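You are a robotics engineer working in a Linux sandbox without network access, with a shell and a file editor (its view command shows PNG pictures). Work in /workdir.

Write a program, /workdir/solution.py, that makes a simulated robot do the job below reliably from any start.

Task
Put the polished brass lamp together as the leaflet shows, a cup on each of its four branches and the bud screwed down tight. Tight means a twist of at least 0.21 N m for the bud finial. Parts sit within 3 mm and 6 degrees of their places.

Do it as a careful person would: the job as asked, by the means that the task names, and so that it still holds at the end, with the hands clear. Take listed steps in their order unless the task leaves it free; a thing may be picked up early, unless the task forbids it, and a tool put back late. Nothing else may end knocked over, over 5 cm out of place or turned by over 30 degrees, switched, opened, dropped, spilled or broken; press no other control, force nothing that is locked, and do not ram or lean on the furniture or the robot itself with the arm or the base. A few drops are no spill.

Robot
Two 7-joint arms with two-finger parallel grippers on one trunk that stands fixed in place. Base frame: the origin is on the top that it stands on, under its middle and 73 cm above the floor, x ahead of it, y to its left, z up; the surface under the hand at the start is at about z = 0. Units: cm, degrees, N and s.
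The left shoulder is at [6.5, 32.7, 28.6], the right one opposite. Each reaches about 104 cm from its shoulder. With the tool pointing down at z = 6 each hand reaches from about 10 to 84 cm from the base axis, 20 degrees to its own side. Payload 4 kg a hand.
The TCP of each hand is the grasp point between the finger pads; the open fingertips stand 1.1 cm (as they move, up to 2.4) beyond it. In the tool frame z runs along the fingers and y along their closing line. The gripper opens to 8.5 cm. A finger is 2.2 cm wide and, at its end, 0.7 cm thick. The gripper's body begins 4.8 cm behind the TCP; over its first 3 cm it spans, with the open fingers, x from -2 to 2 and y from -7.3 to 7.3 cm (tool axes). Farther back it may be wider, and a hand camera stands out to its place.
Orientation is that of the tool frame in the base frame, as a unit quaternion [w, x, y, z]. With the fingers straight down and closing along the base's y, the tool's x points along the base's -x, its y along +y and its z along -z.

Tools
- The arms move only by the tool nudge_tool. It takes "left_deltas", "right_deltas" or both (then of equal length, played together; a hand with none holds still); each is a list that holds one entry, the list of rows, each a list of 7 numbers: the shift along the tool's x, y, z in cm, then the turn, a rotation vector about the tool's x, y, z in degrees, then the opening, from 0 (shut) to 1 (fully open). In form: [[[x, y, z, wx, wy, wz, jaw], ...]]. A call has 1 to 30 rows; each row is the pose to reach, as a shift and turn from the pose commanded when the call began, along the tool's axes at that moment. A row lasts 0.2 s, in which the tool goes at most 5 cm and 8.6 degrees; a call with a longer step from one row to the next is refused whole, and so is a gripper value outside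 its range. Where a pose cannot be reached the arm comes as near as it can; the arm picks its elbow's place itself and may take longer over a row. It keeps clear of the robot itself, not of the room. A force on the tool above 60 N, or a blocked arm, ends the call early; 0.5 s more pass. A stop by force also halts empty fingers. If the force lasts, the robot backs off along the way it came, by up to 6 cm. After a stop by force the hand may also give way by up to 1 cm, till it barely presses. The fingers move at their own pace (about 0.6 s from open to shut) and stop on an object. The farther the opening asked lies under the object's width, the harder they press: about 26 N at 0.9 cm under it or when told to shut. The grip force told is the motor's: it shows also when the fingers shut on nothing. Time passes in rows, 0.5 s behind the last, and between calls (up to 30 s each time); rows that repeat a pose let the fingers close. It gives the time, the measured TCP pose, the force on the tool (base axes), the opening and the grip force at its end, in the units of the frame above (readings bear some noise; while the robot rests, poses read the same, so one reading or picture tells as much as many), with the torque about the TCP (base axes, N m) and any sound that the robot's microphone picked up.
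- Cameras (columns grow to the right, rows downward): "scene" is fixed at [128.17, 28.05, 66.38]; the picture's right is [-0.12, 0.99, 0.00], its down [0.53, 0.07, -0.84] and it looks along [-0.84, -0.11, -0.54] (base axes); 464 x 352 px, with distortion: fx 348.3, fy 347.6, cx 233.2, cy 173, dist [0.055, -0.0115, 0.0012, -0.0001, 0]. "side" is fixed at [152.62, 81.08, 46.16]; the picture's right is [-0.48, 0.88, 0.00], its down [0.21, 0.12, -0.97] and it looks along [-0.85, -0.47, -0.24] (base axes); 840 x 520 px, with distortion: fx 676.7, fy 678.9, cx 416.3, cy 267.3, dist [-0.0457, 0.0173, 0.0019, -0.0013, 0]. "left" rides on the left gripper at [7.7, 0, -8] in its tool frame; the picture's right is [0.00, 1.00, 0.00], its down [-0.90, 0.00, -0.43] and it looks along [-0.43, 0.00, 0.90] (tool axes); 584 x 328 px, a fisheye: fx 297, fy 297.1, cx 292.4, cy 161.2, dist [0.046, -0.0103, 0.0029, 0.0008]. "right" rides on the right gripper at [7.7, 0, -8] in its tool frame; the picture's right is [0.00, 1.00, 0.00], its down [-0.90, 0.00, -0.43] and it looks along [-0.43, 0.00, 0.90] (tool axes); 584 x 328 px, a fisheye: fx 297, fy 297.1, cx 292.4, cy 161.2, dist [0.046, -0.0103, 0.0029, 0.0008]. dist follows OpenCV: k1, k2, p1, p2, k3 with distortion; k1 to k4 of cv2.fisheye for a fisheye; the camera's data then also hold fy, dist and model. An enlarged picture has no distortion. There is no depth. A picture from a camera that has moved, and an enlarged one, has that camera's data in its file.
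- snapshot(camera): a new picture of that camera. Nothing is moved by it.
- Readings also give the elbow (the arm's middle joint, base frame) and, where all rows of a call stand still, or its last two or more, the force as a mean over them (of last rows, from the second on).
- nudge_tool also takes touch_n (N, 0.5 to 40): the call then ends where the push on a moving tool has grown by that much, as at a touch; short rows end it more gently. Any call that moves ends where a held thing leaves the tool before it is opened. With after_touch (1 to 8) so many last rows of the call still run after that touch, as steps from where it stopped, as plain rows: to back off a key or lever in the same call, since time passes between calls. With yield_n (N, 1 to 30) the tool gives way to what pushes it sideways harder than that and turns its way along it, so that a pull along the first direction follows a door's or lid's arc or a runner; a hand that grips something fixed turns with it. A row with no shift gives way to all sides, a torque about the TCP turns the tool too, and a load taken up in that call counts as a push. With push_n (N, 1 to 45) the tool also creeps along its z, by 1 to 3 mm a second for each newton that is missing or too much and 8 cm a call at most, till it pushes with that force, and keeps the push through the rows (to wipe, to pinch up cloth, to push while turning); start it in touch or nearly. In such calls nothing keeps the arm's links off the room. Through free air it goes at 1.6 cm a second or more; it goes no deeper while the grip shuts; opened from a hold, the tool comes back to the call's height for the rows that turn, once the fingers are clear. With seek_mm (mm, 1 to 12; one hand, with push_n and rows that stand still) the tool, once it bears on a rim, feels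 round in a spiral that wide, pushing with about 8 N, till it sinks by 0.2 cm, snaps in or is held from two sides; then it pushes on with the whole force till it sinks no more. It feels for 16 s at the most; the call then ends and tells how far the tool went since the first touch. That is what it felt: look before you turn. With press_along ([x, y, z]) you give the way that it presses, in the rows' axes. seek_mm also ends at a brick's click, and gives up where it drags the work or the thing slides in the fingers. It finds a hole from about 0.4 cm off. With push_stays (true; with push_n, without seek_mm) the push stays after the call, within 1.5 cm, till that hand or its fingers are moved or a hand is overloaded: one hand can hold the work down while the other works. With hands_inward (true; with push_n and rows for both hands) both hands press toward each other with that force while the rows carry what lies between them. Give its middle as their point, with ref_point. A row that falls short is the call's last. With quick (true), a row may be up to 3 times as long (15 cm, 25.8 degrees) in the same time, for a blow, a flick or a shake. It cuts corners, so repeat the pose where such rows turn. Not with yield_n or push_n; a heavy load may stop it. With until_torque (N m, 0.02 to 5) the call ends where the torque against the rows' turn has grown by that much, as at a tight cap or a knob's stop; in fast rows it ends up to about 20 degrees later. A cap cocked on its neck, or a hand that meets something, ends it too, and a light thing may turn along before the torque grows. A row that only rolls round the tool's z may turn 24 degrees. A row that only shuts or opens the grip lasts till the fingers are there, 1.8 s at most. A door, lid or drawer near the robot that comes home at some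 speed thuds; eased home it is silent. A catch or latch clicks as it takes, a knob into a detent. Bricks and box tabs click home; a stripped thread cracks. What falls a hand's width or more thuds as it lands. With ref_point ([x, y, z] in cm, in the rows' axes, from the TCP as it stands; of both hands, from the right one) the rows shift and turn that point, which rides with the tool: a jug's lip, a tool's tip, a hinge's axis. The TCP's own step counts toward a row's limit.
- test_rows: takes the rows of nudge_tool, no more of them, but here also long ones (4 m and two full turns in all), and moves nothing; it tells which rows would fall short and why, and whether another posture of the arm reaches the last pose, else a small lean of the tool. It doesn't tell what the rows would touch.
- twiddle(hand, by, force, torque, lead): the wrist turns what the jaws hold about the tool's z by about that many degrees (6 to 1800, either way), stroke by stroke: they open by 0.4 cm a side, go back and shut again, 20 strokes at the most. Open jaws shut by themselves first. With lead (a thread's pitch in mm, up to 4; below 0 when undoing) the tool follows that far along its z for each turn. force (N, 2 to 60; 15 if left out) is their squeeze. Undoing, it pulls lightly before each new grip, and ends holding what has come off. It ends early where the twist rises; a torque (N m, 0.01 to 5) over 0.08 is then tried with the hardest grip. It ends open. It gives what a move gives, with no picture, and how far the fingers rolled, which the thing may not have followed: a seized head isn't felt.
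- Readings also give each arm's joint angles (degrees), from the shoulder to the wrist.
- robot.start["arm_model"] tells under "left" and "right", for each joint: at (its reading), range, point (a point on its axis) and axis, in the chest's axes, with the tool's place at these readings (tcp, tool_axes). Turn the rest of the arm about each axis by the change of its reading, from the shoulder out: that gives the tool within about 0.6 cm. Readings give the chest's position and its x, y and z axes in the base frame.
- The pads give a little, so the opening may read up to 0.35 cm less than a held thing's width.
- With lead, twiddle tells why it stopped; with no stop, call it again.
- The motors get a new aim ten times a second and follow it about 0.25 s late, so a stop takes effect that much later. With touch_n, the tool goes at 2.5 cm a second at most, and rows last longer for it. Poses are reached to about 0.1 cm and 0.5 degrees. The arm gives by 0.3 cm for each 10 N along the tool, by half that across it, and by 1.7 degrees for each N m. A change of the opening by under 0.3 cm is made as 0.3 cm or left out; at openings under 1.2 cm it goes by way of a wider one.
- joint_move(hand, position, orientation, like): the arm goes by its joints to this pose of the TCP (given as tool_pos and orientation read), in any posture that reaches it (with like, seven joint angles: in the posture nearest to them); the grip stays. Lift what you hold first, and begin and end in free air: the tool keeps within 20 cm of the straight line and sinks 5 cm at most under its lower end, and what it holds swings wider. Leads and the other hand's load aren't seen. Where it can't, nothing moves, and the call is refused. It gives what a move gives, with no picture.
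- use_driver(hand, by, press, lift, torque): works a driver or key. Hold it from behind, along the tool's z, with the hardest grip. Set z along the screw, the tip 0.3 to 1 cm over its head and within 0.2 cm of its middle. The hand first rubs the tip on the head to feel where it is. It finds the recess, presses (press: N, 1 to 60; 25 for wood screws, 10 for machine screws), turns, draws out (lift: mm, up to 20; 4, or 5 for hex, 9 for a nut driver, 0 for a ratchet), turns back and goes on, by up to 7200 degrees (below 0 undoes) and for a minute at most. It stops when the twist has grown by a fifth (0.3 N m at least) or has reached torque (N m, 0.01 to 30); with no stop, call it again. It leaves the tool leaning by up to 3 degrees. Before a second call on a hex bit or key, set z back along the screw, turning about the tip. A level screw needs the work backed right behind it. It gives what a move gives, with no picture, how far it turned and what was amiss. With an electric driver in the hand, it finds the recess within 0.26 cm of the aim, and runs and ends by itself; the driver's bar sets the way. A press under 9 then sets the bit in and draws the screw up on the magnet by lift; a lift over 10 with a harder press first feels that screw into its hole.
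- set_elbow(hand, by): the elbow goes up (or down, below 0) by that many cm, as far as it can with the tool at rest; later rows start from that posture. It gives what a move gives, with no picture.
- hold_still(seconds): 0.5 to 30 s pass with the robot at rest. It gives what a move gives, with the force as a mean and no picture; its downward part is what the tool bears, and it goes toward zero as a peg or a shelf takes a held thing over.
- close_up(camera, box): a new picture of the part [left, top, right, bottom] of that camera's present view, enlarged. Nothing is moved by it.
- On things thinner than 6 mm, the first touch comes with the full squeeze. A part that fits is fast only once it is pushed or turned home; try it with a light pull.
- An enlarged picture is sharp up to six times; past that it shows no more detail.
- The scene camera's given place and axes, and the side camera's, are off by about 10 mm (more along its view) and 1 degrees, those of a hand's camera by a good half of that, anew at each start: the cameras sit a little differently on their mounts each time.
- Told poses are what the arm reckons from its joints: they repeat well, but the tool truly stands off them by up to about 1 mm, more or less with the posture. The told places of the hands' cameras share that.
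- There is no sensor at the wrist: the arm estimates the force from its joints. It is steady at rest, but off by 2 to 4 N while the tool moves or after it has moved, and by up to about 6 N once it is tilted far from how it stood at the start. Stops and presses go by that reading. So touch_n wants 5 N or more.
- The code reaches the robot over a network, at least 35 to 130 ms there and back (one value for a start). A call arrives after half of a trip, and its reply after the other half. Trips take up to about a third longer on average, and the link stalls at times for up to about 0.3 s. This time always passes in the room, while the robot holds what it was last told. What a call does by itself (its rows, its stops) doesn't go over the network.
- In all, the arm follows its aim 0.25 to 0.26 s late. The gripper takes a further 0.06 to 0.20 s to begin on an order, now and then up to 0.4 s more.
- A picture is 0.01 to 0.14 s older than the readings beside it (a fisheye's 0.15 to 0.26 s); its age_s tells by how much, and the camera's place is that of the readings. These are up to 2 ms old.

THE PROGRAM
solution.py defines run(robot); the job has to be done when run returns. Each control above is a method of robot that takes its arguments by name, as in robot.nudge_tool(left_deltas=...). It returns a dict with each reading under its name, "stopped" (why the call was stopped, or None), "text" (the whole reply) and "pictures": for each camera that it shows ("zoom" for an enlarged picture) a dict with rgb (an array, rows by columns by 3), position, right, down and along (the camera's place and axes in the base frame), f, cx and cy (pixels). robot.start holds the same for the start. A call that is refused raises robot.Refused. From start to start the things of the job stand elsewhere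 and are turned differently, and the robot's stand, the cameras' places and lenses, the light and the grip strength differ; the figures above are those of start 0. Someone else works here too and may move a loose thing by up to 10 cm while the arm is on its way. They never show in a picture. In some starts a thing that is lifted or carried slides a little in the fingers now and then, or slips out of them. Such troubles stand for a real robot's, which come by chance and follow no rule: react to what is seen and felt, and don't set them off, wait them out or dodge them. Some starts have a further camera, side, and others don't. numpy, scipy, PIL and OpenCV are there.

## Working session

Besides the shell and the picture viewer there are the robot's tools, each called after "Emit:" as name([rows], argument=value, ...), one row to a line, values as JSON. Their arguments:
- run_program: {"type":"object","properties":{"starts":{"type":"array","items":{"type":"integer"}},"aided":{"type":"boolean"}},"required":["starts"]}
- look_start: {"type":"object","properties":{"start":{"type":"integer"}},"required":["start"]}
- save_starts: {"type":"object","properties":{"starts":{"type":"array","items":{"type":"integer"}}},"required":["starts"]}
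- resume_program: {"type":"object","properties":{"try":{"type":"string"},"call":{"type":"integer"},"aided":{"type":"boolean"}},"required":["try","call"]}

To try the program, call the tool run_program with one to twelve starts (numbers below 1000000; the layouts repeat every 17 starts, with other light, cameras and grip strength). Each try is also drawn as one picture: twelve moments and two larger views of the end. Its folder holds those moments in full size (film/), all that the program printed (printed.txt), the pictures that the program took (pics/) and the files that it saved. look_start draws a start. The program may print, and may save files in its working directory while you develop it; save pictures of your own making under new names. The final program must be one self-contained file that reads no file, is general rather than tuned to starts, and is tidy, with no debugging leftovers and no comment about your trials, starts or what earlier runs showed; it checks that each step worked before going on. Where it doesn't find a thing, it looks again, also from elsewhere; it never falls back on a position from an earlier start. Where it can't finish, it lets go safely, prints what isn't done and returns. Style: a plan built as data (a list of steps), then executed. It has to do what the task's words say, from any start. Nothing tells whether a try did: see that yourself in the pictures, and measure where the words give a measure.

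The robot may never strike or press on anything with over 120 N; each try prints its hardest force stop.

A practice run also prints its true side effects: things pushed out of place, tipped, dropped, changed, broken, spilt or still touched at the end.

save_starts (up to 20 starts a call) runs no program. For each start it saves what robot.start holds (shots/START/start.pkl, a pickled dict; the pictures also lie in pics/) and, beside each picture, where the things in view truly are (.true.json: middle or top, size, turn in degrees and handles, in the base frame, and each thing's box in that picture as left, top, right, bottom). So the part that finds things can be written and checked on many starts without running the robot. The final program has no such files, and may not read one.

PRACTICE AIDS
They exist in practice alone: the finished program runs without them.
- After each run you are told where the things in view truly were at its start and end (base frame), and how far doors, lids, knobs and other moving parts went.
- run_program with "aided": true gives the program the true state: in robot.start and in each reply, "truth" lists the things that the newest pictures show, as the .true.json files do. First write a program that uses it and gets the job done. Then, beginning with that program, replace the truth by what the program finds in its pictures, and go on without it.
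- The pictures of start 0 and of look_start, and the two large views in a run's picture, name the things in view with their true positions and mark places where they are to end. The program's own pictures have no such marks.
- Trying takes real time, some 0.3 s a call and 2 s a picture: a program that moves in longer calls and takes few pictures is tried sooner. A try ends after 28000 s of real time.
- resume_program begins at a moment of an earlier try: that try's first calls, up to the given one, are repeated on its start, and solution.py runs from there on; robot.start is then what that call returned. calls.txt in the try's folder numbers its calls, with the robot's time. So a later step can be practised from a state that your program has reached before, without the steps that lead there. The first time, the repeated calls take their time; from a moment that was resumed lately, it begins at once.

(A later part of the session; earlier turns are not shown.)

Emit:
run_program(starts=[6,11,12,15,16])

```text
start 6: the program crashed; ended at 150 s after 73 calls; force stops 0; side effects: none; picture: runs/013_start6/film.png
truly, at the start (base frame, cm): lamp foot middle [19.8, 4.9, 10.1], turned 175.0 degrees; stout lamp stem middle [41.7, -19.1, 2.8], turned 6.0 degrees; branch hub middle [28.5, -16.9, 1.9], turned -28.0 degrees; slim lamp stem middle [17.6, -17.4, 3.3], turned 158.0 degrees; crown dish middle [37.2, -36.3, 2.0], turned -84.0 degrees; lamp branch middle [33.9, 37.3, 2.1], turned -60.0 degrees; lamp branch middle [21.9, 35.0, 1.5], turned 176.0 degrees; lamp branch middle [18.5, 23.8, 1.5], turned 144.0 degrees; lamp branch middle [26.8, 45.2, 1.1], turned 150.0 degrees; wick cup middle [28.3, -26.9, 2.2], turned -88.0 degrees; wick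 cup middle [28.5, -34.9, 2.2], turned -88.0 degrees; wick cup middle [20.3, -27.2, 2.2], turned -88.0 degrees; wick cup middle [20.6, -35.2, 2.2], turned -88.0 degrees; bud finial middle [36.8, -24.2, 3.4], turned -88.0 degrees; brass lamp leaflet middle [57.2, -24.9, 13.3], turned -88.0 degrees; lamp parts board middle [29.8, -26.4, 0.4], turned -88.0 degrees
truly, at the end (base frame, cm): lamp foot middle [19.8, 4.9, 10.1], turned 175.0 degrees; stout lamp stem middle [41.7, -19.1, 2.8], turned 6.0 degrees; branch hub middle [28.5, -16.9, 1.9], turned -28.0 degrees; slim lamp stem middle [17.6, -17.4, 3.3], turned 158.0 degrees; crown dish middle [37.2, -36.3, 2.0], turned -84.0 degrees; lamp branch middle [33.9, 37.3, 2.1], turned -60.0 degrees; lamp branch middle [21.9, 35.0, 1.5], turned 176.0 degrees; lamp branch middle [18.5, 23.8, 1.5], turned 144.0 degrees; lamp branch middle [26.8, 45.2, 1.1], turned 150.0 degrees; wick cup middle [28.3, -26.9, 2.2], turned -88.0 degrees; wick cup middle [28.5, -34.9, 2.2], turned -88.0 degrees; wick cup middle [20.3, -27.2, 2.2], turned -88.0 degrees; wick cup middle [20.6, -35.2, 2.2], turned -88.0 degrees; bud finial middle [36.8, -24.2, 3.4], turned -88.0 degrees; branch board middle [25.0, 29.0, 1.3], turned 180.0 degrees
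Traceback (most recent call last):
  File "solution.py", line 1466, in run
    find_loose(hands,KIT,get_bearings(hands)); log('found',[(p.shape.name,p.middle.round(1).tolist(),round(angle(p.pose[:3,2],Z)),p.sure) for p in scene.loose])
    ~~~~~~~~~~^^^^^^^^^^^^^^^^^^^^^^^^^^^^^^^
  File "solution.py", line 1282, in find_loose
    views += [view for hand in hands for view in look_over(hand, stations)]
                                                 ~~~~~~~~~^^^^^^^^^^^^^^^^
  File "solution.py", line 1178, in look_over
    for eye, target in np.multiply(stations, (1, hand.arm.outward, 1)):
                       ~~~~~~~~~~~^^^^^^^^^^^^^^^^^^^^^^^^^^^^^^^^^^^^
ValueError: operands could not be broadcast together with shapes (0,) (3,)

start 11: the program crashed; ended at 177 s after 70 calls; force stops 0; side effects: none; picture: runs/013_start11/film.png
truly, at the start (base frame, cm): lamp foot middle [19.3, 2.8, 10.1], turned 110.0 degrees; stout lamp stem middle [44.0, -16.1, 2.8], turned -179.0 degrees; branch hub middle [29.4, -15.9, 1.9], turned 125.0 degrees; slim lamp stem middle [13.5, -37.4, 1.2], turned 89.0 degrees; crown dish middle [41.0, -34.7, 2.0], turned -155.0 degrees; lamp branch middle [18.8, 27.9, 1.2], turned -131.0 degrees; lamp branch middle [20.4, 41.6, 1.5], turned 152.0 degrees; lamp branch middle [20.7, 36.0, 2.7], turned 146.0 degrees; lamp branch middle [36.2, 41.2, 1.1], turned -123.0 degrees; wick cup middle [31.1, -27.7, 2.2], turned -89.0 degrees; wick cup middle [23.9, -36.5, 2.2], turned -10.0 degrees; wick cup middle [13.8, -18.8, 1.7], turned 139.0 degrees; wick cup middle [21.5, -27.2, 2.2], turned -26.0 degrees; bud finial middle [37.5, -23.0, 3.4], turned -90.0 degrees; lamp parts board middle [30.5, -25.0, 0.4],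 turned -90.0 degrees; brass lamp leaflet middle [60.3, -23.0, 13.3], turned -93.0 degrees
truly, at the end (base frame, cm): lamp foot middle [19.3, 2.8, 10.1], turned 110.0 degrees; stout lamp stem middle [44.0, -16.1, 2.8], turned -179.0 degrees; branch hub middle [29.4, -15.9, 1.9], turned 125.0 degrees; slim lamp stem middle [13.5, -37.4, 1.2], turned 89.0 degrees; crown dish middle [41.0, -34.7, 2.0], turned -155.0 degrees; lamp branch middle [18.8, 27.9, 1.2], turned -131.0 degrees; lamp branch middle [20.4, 41.6, 1.5], turned 152.0 degrees; lamp branch middle [20.7, 36.0, 2.7], turned 146.0 degrees; lamp branch middle [36.2, 41.2, 1.1], turned -123.0 degrees; wick cup middle [31.1, -27.7, 2.2], turned -89.0 degrees; wick cup middle [23.9, -36.5, 2.2], turned -10.0 degrees; wick cup middle [13.8, -18.8, 1.7], turned 139.0 degrees; wick cup middle [21.5, -27.2, 2.2], turned -26.0 degrees; bud finial middle [37.5, -23.0, 3.4], turned -90.0 degrees; branch board middle [25.6, 31.9, 1.3], turned -179.0 degrees
Traceback (most recent call last):
  File "solution.py", line 1466, in run
    find_loose(hands,KIT,get_bearings(hands)); log('found',[(p.shape.name,p.middle.round(1).tolist(),round(angle(p.pose[:3,2],Z)),p.sure) for p in scene.loose])
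    ~~~~~~~~~~^^^^^^^^^^^^^^^^^^^^^^^^^^^^^^^
  File "solution.py", line 1282, in find_loose
    views += [view for hand in hands for view in look_over(hand, stations)]
                                                 ~~~~~~~~~^^^^^^^^^^^^^^^^
  File "solution.py", line 1178, in look_over
    for eye, target in np.multiply(stations, (1, hand.arm.outward, 1)):
                       ~~~~~~~~~~~^^^^^^^^^^^^^^^^^^^^^^^^^^^^^^^^^^^^
ValueError: operands could not be broadcast together with shapes (0,) (3,)

start 12: the program crashed; ended at 128 s after 71 calls; force stops 0; side effects: none; picture: runs/013_start12/film.png
truly, at the start (base frame, cm): lamp foot middle [34.3, 9.8, 10.1], turned 26.0 degrees; stout lamp stem middle [37.4, 36.2, 2.8], turned -143.0 degrees; branch hub middle [46.0, 26.3, 1.9], turned 46.0 degrees; slim lamp stem middle [68.0, 20.9, 1.2], turned 42.0 degrees; crown dish middle [53.3, 46.2, 2.0], turned 67.0 degrees; lamp branch middle [5.5, -9.3, 1.1], turned -131.0 degrees; lamp branch middle [17.3, -22.2, 1.5], turned -116.0 degrees; lamp branch middle [41.4, -14.6, 0.7], turned 97.0 degrees; lamp branch middle [16.7, 0.8, 1.4], turned -109.0 degrees; wick cup middle [57.7, 30.2, 2.2], turned 107.0 degrees; wick cup middle [60.9, 36.2, 2.2], turned 47.0 degrees; wick cup middle [60.9, 17.8, 1.7], turned 45.0 degrees; wick cup middle [71.8, 29.2, 1.7], turned -148.0 degrees; bud finial middle [44.5, 39.8, 2.0], turned 166.0 degrees; lamp parts board middle [52.6, 32.4, 0.4], turned 46.0 degrees; brass lamp leaflet middle [37.6, 58.4, 13.3], turned 45.0 degrees
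truly, at the end (base frame, cm): lamp foot middle [34.3, 9.8, 10.1], turned 26.0 degrees; stout lamp stem middle [37.4, 36.2, 2.8], turned -143.0 degrees; branch hub middle [46.0, 26.3, 1.9], turned 46.0 degrees; slim lamp stem middle [68.0, 20.9, 1.2], turned 42.0 degrees; crown dish middle [53.3, 46.2, 2.0], turned 67.0 degrees; lamp branch middle [5.5, -9.3, 1.1], turned -131.0 degrees; lamp branch middle [17.3, -22.2, 1.5], turned -116.0 degrees; lamp branch middle [41.4, -14.6, 0.7], turned 97.0 degrees; lamp branch middle [16.7, 0.8, 1.4], turned -109.0 degrees; wick cup middle [57.7, 30.2, 2.2], turned 107.0 degrees; wick cup middle [60.9, 36.2, 2.2], turned 47.0 degrees; wick cup middle [60.9, 17.8, 1.7], turned 45.0 degrees; wick cup middle [71.8, 29.2, 1.7], turned -148.0 degrees; bud finial middle [44.5, 39.8, 2.0], turned 166.0 degrees; branch board middle [18.4, -9.9, 1.3], turned -45.0 degrees
Traceback (most recent call last):
  File "solution.py", line 1466, in run
    find_loose(hands,KIT,get_bearings(hands)); log('found',[(p.shape.name,p.middle.round(1).tolist(),round(angle(p.pose[:3,2],Z)),p.sure) for p in scene.loose])
    ~~~~~~~~~~^^^^^^^^^^^^^^^^^^^^^^^^^^^^^^^
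  File "solution.py", line 1282, in find_loose
    views += [view for hand in hands for view in look_over(hand, stations)]
                                                 ~~~~~~~~~^^^^^^^^^^^^^^^^
  File "solution.py", line 1178, in look_over
    for eye, target in np.multiply(stations, (1, hand.arm.outward, 1)):
                       ~~~~~~~~~~~^^^^^^^^^^^^^^^^^^^^^^^^^^^^^^^^^^^^
ValueError: operands could not be broadcast together with shapes (0,) (3,)

start 15: the program crashed; ended at 108 s after 57 calls; force stops 0; side effects: none; picture: runs/013_start15/film.png
truly, at the start (base frame, cm): lamp foot middle [19.5, 3.8, 10.1], turned -27.0 degrees; stout lamp stem middle [41.8, -18.7, 2.8], turned -101.0 degrees; branch hub middle [25.8, -16.7, 1.9], turned -94.0 degrees; slim lamp stem middle [21.7, -28.0, 3.3], turned -62.0 degrees; crown dish middle [40.8, -35.4, 2.0], turned 178.0 degrees; lamp branch middle [22.5, 42.1, 1.3], turned -90.0 degrees; lamp branch middle [34.5, 40.6, 2.1], turned 2.0 degrees; lamp branch middle [32.8, 22.3, 2.5], turned -168.0 degrees; lamp branch middle [17.5, 21.7, 1.5], turned -18.0 degrees; wick cup middle [29.2, -26.0, 2.2], turned -101.0 degrees; wick cup middle [27.1, -35.9, 2.2], turned 146.0 degrees; wick cup middle [15.0, -18.7, 1.7], turned -124.0 degrees; wick cup middle [13.7, -31.3, 1.7], turned -55.0 degrees; bud finial middle [44.6, -24.3, 2.0], turned 30.0 degrees; brass lamp leaflet middle [60.0, -31.5, 13.3], turned -93.0 degrees; lamp parts board middle [30.8, -25.8, 0.4], turned -101.0 degrees
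truly, at the end (base frame, cm): lamp foot middle [19.5, 3.8, 10.1], turned -27.0 degrees; stout lamp stem middle [41.8, -18.7, 2.8], turned -101.0 degrees; branch hub middle [25.8, -16.7, 1.9], turned -94.0 degrees; slim lamp stem middle [21.7, -28.0, 3.3], turned -62.0 degrees; crown dish middle [40.8, -35.4, 2.0], turned 178.0 degrees; lamp branch middle [22.5, 42.1, 1.3], turned -90.0 degrees; lamp branch middle [34.5, 40.6, 2.1], turned 2.0 degrees; lamp branch middle [32.8, 22.3, 2.5], turned -168.0 degrees; lamp branch middle [17.5, 21.7, 1.5], turned -18.0 degrees; wick cup middle [29.2, -26.0, 2.2], turned -101.0 degrees; wick cup middle [27.1, -35.9, 2.2], turned 146.0 degrees; wick cup middle [15.0, -18.7, 1.7], turned -124.0 degrees; wick cup middle [13.7, -31.3, 1.7], turned -55.0 degrees; bud finial middle [44.6, -24.3, 2.0], turned 30.0 degrees; branch board middle [23.6, 31.5, 1.3], turned 177.0 degrees
Traceback (most recent call last):
  File "solution.py", line 1466, in run
    find_loose(hands,KIT,get_bearings(hands)); log('found',[(p.shape.name,p.middle.round(1).tolist(),round(angle(p.pose[:3,2],Z)),p.sure) for p in scene.loose])
                         ~~~~~~~~~~~~^^^^^^^
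  File "solution.py", line 1268, in get_bearings
    closer = [view for hand in hands[::-1] for view in look_around(hand, apply(found[0].pose, 7 * Z), 4)]
                                                       ~~~~~~~~~~~^^^^^^^^^^^^^^^^^^^^^^^^^^^^^^^^^^^^^^
  File "solution.py", line 1195, in look_around
    hand.other.park()
    ~~~~~~~~~~~~~~~^^
  File "solution.py", line 942, in park
    raise Trouble(f"the {self.side} arm has no way home")
<run_path>.Trouble: the right arm has no way home

start 16: the program crashed; ended at 88 s after 57 calls; force stops 0; side effects: none; picture: runs/013_start16/film.png
truly, at the start (base frame, cm): lamp foot middle [17.9, -5.7, 10.1], turned -147.0 degrees; stout lamp stem middle [41.3, -30.5, 2.8], turned 50.0 degrees; branch hub middle [31.0, -24.9, 1.9], turned -91.0 degrees; slim lamp stem middle [17.9, -28.3, 3.3], turned -35.0 degrees; crown dish middle [38.6, -41.0, 2.0], turned -91.0 degrees; lamp branch middle [16.4, 24.9, 1.2], turned -126.0 degrees; lamp branch middle [31.0, 31.1, 2.7], turned 76.0 degrees; lamp branch middle [32.4, 21.0, 2.5], turned 132.0 degrees; lamp branch middle [44.3, 1.0, 0.7], turned 152.0 degrees; wick cup middle [28.8, -34.3, 2.2], turned -91.0 degrees; wick cup middle [28.6, -42.3, 2.2], turned -91.0 degrees; wick cup middle [18.9, -36.5, 2.2], turned 152.0 degrees; wick cup middle [17.6, -44.6, 2.2], turned -177.0 degrees; bud finial middle [33.8, -32.4, 2.0], turned 131.0 degrees; brass lamp leaflet middle [61.0, -38.4, 13.3], turned -90.0 degrees; lamp parts board middle [30.3, -33.9, 0.4], turned -91.0 degrees
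truly, at the end (base frame, cm): lamp foot middle [17.9, -5.7, 10.1], turned -147.0 degrees; stout lamp stem middle [41.3, -30.5, 2.8], turned 50.0 degrees; branch hub middle [31.0, -24.9, 1.9], turned -91.0 degrees; slim lamp stem middle [17.9, -28.3, 3.3], turned -35.0 degrees; crown dish middle [38.6, -41.0, 2.0], turned -91.0 degrees; lamp branch middle [16.4, 24.9, 1.2], turned -126.0 degrees; lamp branch middle [31.0, 31.1, 2.7], turned 76.0 degrees; lamp branch middle [32.4, 21.0, 2.5], turned 132.0 degrees; lamp branch middle [44.3, 1.0, 0.7], turned 152.0 degrees; wick cup middle [28.8, -34.3, 2.2], turned -91.0 degrees; wick cup middle [28.6, -42.3, 2.2], turned -91.0 degrees; wick cup middle [18.9, -36.5, 2.2], turned 152.0 degrees; wick cup middle [17.6, -44.6, 2.2], turned -177.0 degrees; bud finial middle [33.8, -32.4, 2.0], turned 131.0 degrees; branch board middle [23.7, 21.6, 1.3], turned -179.0 degrees
Traceback (most recent call last):
  File "solution.py", line 1466, in run
    find_loose(hands,KIT,get_bearings(hands)); log('found',[(p.shape.name,p.middle.round(1).tolist(),round(angle(p.pose[:3,2],Z)),p.sure) for p in scene.loose])
                         ~~~~~~~~~~~~^^^^^^^
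  File "solution.py", line 1268, in get_bearings
    closer = [view for hand in hands[::-1] for view in look_around(hand, apply(found[0].pose, 7 * Z), 4)]
                                                       ~~~~~~~~~~~^^^^^^^^^^^^^^^^^^^^^^^^^^^^^^^^^^^^^^
  File "solution.py", line 1195, in look_around
    hand.other.park()
    ~~~~~~~~~~~~~~~^^
  File "solution.py", line 942, in park
    raise Trouble(f"the {self.side} arm has no way home")
<run_path>.Trouble: the right arm has no way home
```

```bash
cd /workdir; ls; wc -l src/*.py; cat w/build.sh; cat w/devtail.py
```

```text
pics
runs
shots
solution.py
src
start0
w
   91 src/a_base.py
  177 src/b_shapes.py
   70 src/c_parts.py
  176 src/d_vision.py
  141 src/e_room.py
   78 src/explib.py
  151 src/f_arm.py
  168 src/g_hand.py
  191 src/h_find.py
  121 src/i_survey.py
  142 src/j_plan.py
 1506 total
#!/bin/bash
# build.sh [experiment file]: development build with logging; build.sh final: the final program
cd /workdir
if [ "$1" == final ]; then cat src/[a-z]_*.py > solution.py; else cat src/[a-z]_*.py w/devtail.py $1 > solution.py; fi
python -c "import ast;ast.parse(open('/workdir/solution.py').read())" && wc -l solution.py
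# ---- development logging (not part of the final program)
import pickle as _pk, time as _tm
np.set_printoptions(suppress=True, linewidth=200, precision=2)
_F=open('trace.txt','w',buffering=1)
def log(*a): print(*a,file=_F)
_LOG=[]; _T0=_tm.time(); TAG=['']
_vi=View.__init__
def _vinit(self,picture,hand):
    _vi(self,picture,hand); self.n=len(_LOG)
    _LOG.append(dict({k:v for k,v in picture.items() if k!='rgb'},png=cv2.imencode('.jpg',picture['rgb'][:,:,::-1],[cv2.IMWRITE_JPEG_QUALITY,98,cv2.IMWRITE_JPEG_SAMPLING_FACTOR,cv2.IMWRITE_JPEG_SAMPLING_FACTOR_444])[1],side=hand.side,w=hand.width,T=hand.pose,q=hand.posture,camera=hand.camera,mount=hand.mount,tag=TAG[0],
        things=[(t.shape.name,t.pose) for t in hand.scene.things()],held=hand.held and (hand.held.shape.name,hand.hold)))
View.__init__=_vinit
def _save(): _pk.dump(_LOG,open('log.pkl','wb'))
def _pp(p): return '(%.2f %.2f %.2f) z[%.2f %.2f %.2f] x[%.2f %.2f %.2f]'%(*p[:3,3],*p[:3,2],*p[:3,0])
class _Robot:
    def __init__(s,r): s._r=r; s.start=r.start; s.Refused=r.Refused; s.n=0
    def __getattr__(s,name):
        f=getattr(s._r,name)
        def g(**kw):
            s.n+=1
            try: r=f(**kw)
            except Exception as e:
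                log('   #%d'%s.n,name,'REFUSED',e,{k:np.round(v,1).tolist() if isinstance(v,list) and name=='joint_move' else '' for k,v in kw.items()}); raise
            if name not in('close_up','snapshot','hold_still','test_rows'):
                side=kw.get('hand') or ('left' if 'left_deltas' in kw else 'right'); o={k:v for k,v in kw.items() if k not in('hand','position','orientation','like') and 'deltas' not in k}
                extra=np.round(kw[side+'_deltas'][0][-1],2).tolist() if name=='nudge_tool' else ''
                if name=='joint_move': extra='q %s dq %.0f'%(np.round(r[side+'_joint angles']).astype(int).tolist(),abs(np.array(r[side+'_joint angles'])-kw['like']).max())
                known=('clock','left','right','chest'); rest=' | '.join(l for l in r['text'].split('\n') if l and not l.startswith(known))
                log('   #%d %.0fs'%(s.n,r['clock']),name[:5],side[0],extra,o or '','->',r[side+'_tool_pos'],'F',r[side+'_wrist_force'],'w',r[side+'_grip_width'],rest[:400])
            s.last=r; return r
        return g
def _state(scene,hands):
    return dict(lamp=[(t.shape.name,t.pose) for t in scene.lamp],fixtures=[(t.shape.name,t.pose,t.berth) for t in scene.fixtures],loose=[(t.shape.name,t.pose,t.sure) for t in scene.loose],table=scene.table.corners,mounts={h.side:h.mount for h in hands})
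```

```bash
cd /workdir; cat src/a_base.py src/b_shapes.py src/c_parts.py
```

```text
"""Put the branched brass lamp together, in the order of its leaflet.

The parts are found by fitting their shapes to the pictures of the hand cameras. Each is gripped in a way that
also suits its seat (if need be after standing it up or passing it to the other hand), measured in the fingers,
lowered by touch, and looked at again before the next step begins. Units: cm, degrees, N.
"""
from dataclasses import dataclass, field
from functools import lru_cache
from itertools import product

import cv2
import numpy as np
from scipy.optimize import linear_sum_assignment
from scipy.sparse.csgraph import dijkstra
from scipy.spatial.distance import cdist
from scipy.spatial.transform import Rotation

X, Y, Z = np.eye(3)


class Trouble(Exception):
    """A step did not work out; the message says how."""


# ---------------------------------------------------------------------------------------------------- poses

def unit(v):
    v = np.asarray(v, float)
    return v / np.maximum(np.linalg.norm(v, axis=-1, keepdims=True), 1e-9)


def frame(axes=np.eye(3), origin=(0, 0, 0)):
    pose = np.eye(4)
    pose[:3, :3], pose[:3, 3] = axes, origin
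    return pose


def shift(v):
    return frame(origin=v)


def turn(vector):
    """The pose that turns by a rotation vector."""
    return frame(cv2.Rodrigues(np.radians(np.asarray(vector, float)))[0])


def twist(x):
    """The pose of a shift and a rotation vector."""
    return shift(x[:3]) @ turn(x[3:6])


def untwist(pose):
    return np.r_[pose[:3, 3], Rotation.from_matrix(pose[:3, :3]).as_rotvec(degrees=True)]


def inverse(pose):
    return frame(pose[:3, :3].T, -pose[:3, :3].T @ pose[:3, 3])


def apply(pose, points):
    return np.asarray(points, float) @ pose[:3, :3].T + pose[:3, 3]


def angle(a, b):
    return np.degrees(np.arccos(np.clip(np.sum(unit(a) * unit(b), axis=-1), -1, 1)))


def apart(a, b):
    """The distance and the angle between two poses."""
    x = untwist(inverse(a) @ b)
    return np.linalg.norm(x[:3]), np.linalg.norm(x[3:])


def close(a, b, distance, degrees):
    return bool(np.all(np.less_equal(apart(a, b), (distance, degrees))))


def tipped(pose, axis, about=(0, 0, 0)):
    """The pose turned the shortest way, about a point of its own, till its z runs along the axis."""
    pivot = apply(pose, about)
    vector = unit(np.cross(pose[:3, 2], axis)) * angle(pose[:3, 2], axis)
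    return shift(pivot) @ turn(vector) @ shift(-pivot) @ pose


def between(a, b, step, degrees):
    """Poses on the straight way from a (left out) to b."""
    x = untwist(inverse(a) @ b)
    count = int(max(np.linalg.norm(x[:3]) / step, np.linalg.norm(x[3:]) / degrees)) + 1
    return [a @ twist(x * k / count) for k in range(1, count + 1)]


# --------------------------------------------------------------------------------------------------- shapes

class Outline:
    """A counter-clockwise polygon with a table of the signed distances to it."""

    def __init__(self, corners):
        self.corners = np.array(corners, float)
        self.sides = np.roll(self.corners, -1, axis=0) - self.corners
        self.normals = unit(self.sides[:, ::-1] * (1, -1))
        size = np.ptp(self.corners, axis=0)
        self.cell = np.clip(size.max() / 400, 0.02, 0.1)
        self.low = self.corners.min(0) - 3
        filled = np.zeros(((size[::-1] + 6) / self.cell).astype(int), np.uint8)
        cv2.fillPoly(filled, [np.int32((self.corners - self.low) / self.cell * 16)], 1, shift=4)
        self.table = (cv2.distanceTransform(1 - filled, cv2.DIST_L2, 5)
                      - cv2.distanceTransform(filled, cv2.DIST_L2, 5) + 0.5) * self.cell

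    def distance(self, a, b):
        a, b = (a - self.low[0]) / self.cell + 0.5, (b - self.low[1]) / self.cell + 0.5
        i, j = np.clip(a, 0, self.table.shape[1] - 1), np.clip(b, 0, self.table.shape[0] - 1)
        return self.table[j.astype(int), i.astype(int)] + np.maximum(abs(a - i), abs(b - j)) * self.cell

    def walk(self, step):
        """Evenly spaced points of the rim, and the side that each lies on."""
        counts = np.ceil(np.linalg.norm(self.sides, axis=1) / step).astype(int)
        side = np.repeat(np.arange(len(counts)), counts)
        share = np.concatenate([(np.arange(n) + 0.5) / n for n in counts])
        return self.corners[side] + share[:, None] * self.sides[side], side


class Piece:
    """A simple solid. Its creases are rows of a point, the tangent and the normals of the two faces."""

    def place(self, pose, skin, creases, brass):
        self.pose, self.back, self.brass = pose, inverse(pose), brass
        self.skin, self.creases = apply(pose, skin), creases
        self.middle = (skin.min(0) + skin.max(0)) / 2
        self.radius = np.linalg.norm(skin - self.middle, axis=1).max() + 0.2

    def distance(self, points):
        return self.own_distance(apply(self.back, points))

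    def contours(self, eye):
        return np.zeros((0, 4, 3))

    def edges(self, eye):
        """Edges that face the eye: point, tangent, outward direction, and whether the solid ends there."""
        eye = apply(self.back, eye)
        facing = np.einsum("nkj,nj->nk", self.creases[:, 2:], eye - self.creases[:, 0]) > 0
        contours = self.contours(eye)
        rows = np.concatenate([self.creases[facing.any(1)], contours])
        rim = np.r_[~facing.all(1)[facing.any(1)], np.ones(len(contours), bool)]
        axes = self.pose[:3, :3].T
        return apply(self.pose, rows[:, 0]), rows[:, 1] @ axes, unit(rows[:, 2] + rows[:, 3]) @ axes, rim

    def hides(self, points, eye, margin):
        """Which of the points lie behind this piece as seen from the eye."""
        points, eye = apply(self.back, points), apply(self.back, eye)
        rays = unit(eye - points)
        nearest = np.sum((self.middle - points) * rays, axis=1)
        half = np.sqrt(np.maximum(self.radius ** 2 - np.sum((self.middle - points) ** 2, axis=1) + nearest ** 2, 0))
        first, last = np.maximum(nearest - half, 0.1), np.minimum(nearest + half, np.linalg.norm(eye - points, axis=1))
        hidden = last > first
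        reach = first[hidden, None] + (last - first)[hidden, None] * np.linspace(0, 1, 32) ** 1.3
        probes = points[hidden, None] + reach[..., None] * rays[hidden, None]
        hidden[hidden] = self.own_distance(probes).min(1) < margin
        return hidden


class Lathe(Piece):
    """A turned solid about z; its profile is a list of (radius, height) from the bottom outward and up."""

    def __init__(self, profile, pose=np.eye(4), step=0.22, brass=True):
        self.profile = Outline(profile)
        self.section = Outline([(r or -2, z) for r, z in profile])
        self.line, self.side = self.profile.walk(step)
        on_face = self.line[:, 0] > 0
        self.line, self.side = self.line[on_face], self.side[on_face]
        normals, creases = self.profile.normals, []
        for (r, z), before, after in zip(profile, np.roll(normals, 1, axis=0), normals):
            if r > 0 and before @ after < 0.8:
                out = self.spokes(r, step)
                creases.append(np.stack([r * out + z * Z, np.cross(Z, out), before[0] * out + before[1] * Z,
                                         after[0] * out + after[1] * Z], axis=1))
        skin = np.concatenate([r * self.spokes(r, step) + z * Z for r, z in [*self.line, *profile]])
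        self.place(pose, skin, np.concatenate(creases), brass)

    @staticmethod
    def spokes(radius, step):
        a = np.linspace(0, 2 * np.pi, max(12, int(2 * np.pi * radius / step)), endpoint=False)
        return np.c_[np.cos(a), np.sin(a), 0 * a]

    def own_distance(self, p):
        return self.section.distance(np.hypot(p[..., 0], p[..., 1]), p[..., 2])

    def contours(self, eye):
        (r, z), (nr, nz) = self.line.T, self.profile.normals[self.side].T
        with np.errstate(divide="ignore", invalid="ignore"):
            cosine = (nr * r - nz * (eye[2] - z)) / (nr * np.hypot(eye[0], eye[1]))
        keep = np.tile(np.flatnonzero((abs(cosine) < 0.98) & (nr > 0)), 2)
        a = np.arctan2(eye[1], eye[0]) + np.arccos(cosine[keep]) * np.repeat([1, -1], len(keep) // 2)
        out = np.c_[np.cos(a), np.sin(a), 0 * a]
        r, z, nr, nz = (v[keep, None] for v in (r, z, nr, nz))
        return np.stack([r * out + z * Z, nr * Z - nz * out, nr * out + nz * Z, nr * out + nz * Z], axis=1)


class Prism(Piece):
    """A counter-clockwise polygon in x and z, drawn out evenly to both sides along y."""

    def __init__(self, corners, thickness, pose=np.eye(4), step=0.22, brass=True):
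        self.section, self.half = Outline(corners), thickness / 2
        line, side = self.section.walk(step)
        rim, along, out, corner, normal = (np.insert(v, 1, 0, axis=1) for v in (
            line, unit(self.section.sides[side]), self.section.normals[side], self.section.corners,
            self.section.normals))
        creases = [np.stack([rim + s * self.half * Y, along, out, 0 * out + s * Y], axis=1) for s in (1, -1)]
        depths = np.linspace(-self.half, self.half, int(thickness / step) + 2)
        sharp = np.sum(normal * np.roll(normal, 1, axis=0), axis=1) < 0.6
        creases += [np.stack([corner + y * Y, 0 * corner + Y, normal, np.roll(normal, 1, axis=0)], axis=1)[sharp]
                    for y in depths[1:-1]]
        grid = np.array(list(product(np.arange(corner[:, 0].min(), corner[:, 0].max(), step), [0],
                                     np.arange(corner[:, 2].min(), corner[:, 2].max(), step))))
        face = grid[self.section.distance(grid[:, 0], grid[:, 2]) < 0]
        skin = [np.r_[rim, corner] + y * Y for y in depths] + [face + self.half * Y, face - self.half * Y]
        self.place(pose, np.concatenate(skin), np.concatenate(creases), brass)

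    def own_distance(self, p):
        return np.maximum(self.section.distance(p[..., 0], p[..., 2]), abs(p[..., 1]) - self.half)


def block(low, high, **options):
    (x0, y0, z0), (x1, y1, z1) = low, high
    return Prism([(x0, z0), (x1, z0), (x1, z1), (x0, z1)], y1 - y0, shift((y0 + y1) / 2 * Y), **options)


class Marks:
    """Straight edges that can be seen from one side only."""

    def __init__(self, segments, side, count=5):
        starts, ends = np.array(segments, float).transpose(1, 0, 2)[:, :, None]
        self.points = (starts + (ends - starts) * np.linspace(0.15, 0.85, count)[:, None]).reshape(-1, 3)
        self.tangents, self.side, self.brass = np.repeat(unit(ends - starts)[:, 0], count, axis=0), side, False

    def edges(self, eye):
        seen = (eye - self.points) @ self.side > 0
        return self.points[seen], self.tangents[seen], np.tile(self.side, (seen.sum(), 1)), ~seen[seen]


class Shape:
    """A rigid thing made of pieces, with marks on it such as the rims of sockets."""

    def __init__(self, name, *pieces, marks=()):
        self.name, self.pieces, self.marks = name, pieces, marks
        self.skin = np.concatenate([piece.skin for piece in pieces])
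        self.corners = np.array(list(product(*zip(self.skin.min(0), self.skin.max(0)))))
        self.middle = self.corners.mean(0)
        self.radius = np.linalg.norm(self.skin - self.middle, axis=1).max()
        self.height = self.skin[:, 2].max()

    def distance(self, points):
        return np.min([piece.distance(points) for piece in self.pieces], axis=0)

    def hides(self, points, eye, margin):
        return np.any([piece.hides(points, eye, margin) for piece in self.pieces], axis=0)

    def edges(self, eye):
        """Visible edges: point, tangent, outward direction, and whether brass ends there."""
        found = []
        for piece in [*self.pieces, *self.marks]:
            points, tangents, out, rim = piece.edges(eye)
            found.append((points, tangents, out, rim & piece.brass))
        points, tangents, out, rim = map(np.concatenate, zip(*found))
        lifted = points + 2 * max(piece.section.cell for piece in self.pieces) * out
        seen = (self.distance(lifted) > 0) & ~self.hides(lifted, eye, 0)
        return points[seen], tangents[seen], out[seen], rim[seen]


# ---------------------------------------------------------------------------------------------------- parts

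BORE = 0.45
SOCKET_RADIUS = 1.9
PIN = np.array([7.3, 0, 2.4])       # where a cup sits, from the top of the branch's tenon


def bored(*outside):
    return Lathe([(BORE, 0), *outside, (BORE, outside[-1][1])])


def socket(pose):
    corners = apply(pose, [(0.525, 0.425, 0), (-0.525, 0.425, 0), (-0.525, -0.425, 0), (0.525, -0.425, 0)])
    return Marks(list(zip(corners, np.roll(corners, 1, axis=0))), Z)


FOOT = Shape(
    "foot",
    Lathe([(0, 0), (6.78, 0), (6.77, 0.7), (6.11, 1.05), (6.08, 1.37), (4.98, 2.4), (2.4, 3.28), (1.44, 4.35),
           (1.87, 4.8), (1.9, 5.4), (0, 5.4)], step=0.35),
    Lathe([(0, 5.4), (0.395, 5.4), (0.395, 20.02), (0.3, 20.2), (0, 20.2)], step=0.3, brass=False))
STOUT = Shape("stout stem", bored((1.7, 0), (1.7, 0.4), (1.26, 0.7), (2.1, 1.45), (2.1, 2.7), (1.15, 3.4), (1.6, 3.7), (1.6, 4)))
HUB = Shape("hub", bored((2.7, 0), (2.9, 0.3), (2.9, 2.2)),
            marks=[socket(turn(90 * k * Z) @ shift((SOCKET_RADIUS, 0, 2.2))) for k in range(4)])
SLIM = Shape("slim stem", bored((1.2, 0), (1.2, 0.4), (0.8, 0.7), (0.8, 2), (1.15, 2.3), (0.8, 2.6), (1.3, 3.3), (1.3, 4.6),
                                (1.1, 5)))
DISH = Shape("dish", bored((1.6, 0), (3.1, 0.25), (4.3, 1.28), (3.1, 0.5), (1.1, 0.3), (1.1, 2.4)))
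BUD = Shape("bud", Lathe([(0, 0), (1.1, 0), (1.1, 0.3), (1.5, 0.6), (1.5, 1.8), (0.8, 2.3), (1.15, 3.1), (0.62, 4.1),
                          (0.13, 5.2), (0, 5.2)]))
CUP = Shape(
    "cup",
    Lathe([(0, 0), (1.2, 0), (1.2, 0.2), (0.66, 0.5), (0.66, 1.2), (2.1, 1.8), (2.2, 2.8), (2, 2.8), (1.9, 2),
           (0.38, 1.4), (0, 1.4)]),
    Lathe([(0, 1.4), (0.36, 1.4), (0.12, 2.7), (0, 2.7)], brass=False))
BRANCH = Shape(
    "branch",
    Prism([(-0.36, -1.7), (0.36, -1.7), (0.51, -1.52), (0.51, 0), (-0.51, 0), (-0.51, -1.52)], 0.8),
    Prism([(-0.46, 0), (0.47, 0), (0.54, 0.66), (1.03, 1.26), (1.92, 1.42), (2.85, 0.81), (3.77, -0.21), (5.02, -0.77),
           (6.45, -0.53), (7.42, 0.54), (7.65, 2.05), (6.94, 2.05), (6.76, 0.84), (6.11, 0.13), (5.14, 0), (4.22, 0.44),
           (3.6, 1.15), (4.38, 1.93), (4.55, 3.26), (3.23, 2.99), (2.58, 1.95), (2.11, 2.25), (0.61, 2.02), (-0.29, 1.04)],
          0.7),
    Lathe([(0, 1.9), (0.42, 1.9), (0.89, 2.19), (0.89, 2.4), (0.28, 2.4), (0.28, 3.18), (0.17, 3.4), (0, 3.4)],
          shift(PIN[0] * X)))
KIT = [STOUT, HUB, SLIM, DISH, BUD, *[BRANCH] * 4, *[CUP] * 4]
LYING = {STOUT: 90, HUB: 90, SLIM: 88, DISH: 25, BUD: 106, CUP: 62}      # the tilt of a part that has fallen over

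# The pale sides of the open fingers' pads, in the tool's frame.
PADS = Marks([np.multiply(segment, (1, side, 1)) for side in (1, -1) for segment in (
    [(1.1, 4.43, -2.65), (1.1, 4.43, 0.65)], [(1.1, 4.95, -2.65), (1.1, 4.95, 0.65)],
    [(1.1, 4.43, -2.65), (1.1, 4.95, -2.65)], [(1, 4.43, 0.92), (1, 4.95, 0.92)])], X, 8)


def fingertip(width):
    """How far the fingertips stand beyond the TCP; they swing forward as they close."""
    return np.sqrt(5.715 ** 2 - (width / 2 - 0.49) ** 2) - 3.25


@lru_cache(maxsize=64)
def fingers(width):
    """Both fingers with their links, in the tool's frame."""
    y, tip = width / 2, fingertip(width)
    knuckle = (5.7 + 0.141 * width, -5.5 - 0.36 * width)
    pad = [(y, tip), (y, tip - 3.8), (y + 1.3, tip - 3.8), (y + 1.3, tip - 1.1), (y + 1.15, tip - 0.65),
           (y + 0.7, tip - 0.65), (y + 0.7, tip)]
    links = [(y + 0.1, tip - 3.8), (y + 0.1, tip - 4.9), (0.7, -8.4), (knuckle[0] - 1, knuckle[1] - 0.8), knuckle,
             (y + 2.75, tip - 4.4), (y + 1.3, tip - 3.5)]
    return Shape("fingers", *(Prism(corners, thickness, turn(side * Z), step=0.6, brass=False)
                              for side in (90, -90) for corners, thickness in ((pad, 2.2), (links, 3.2))))
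```

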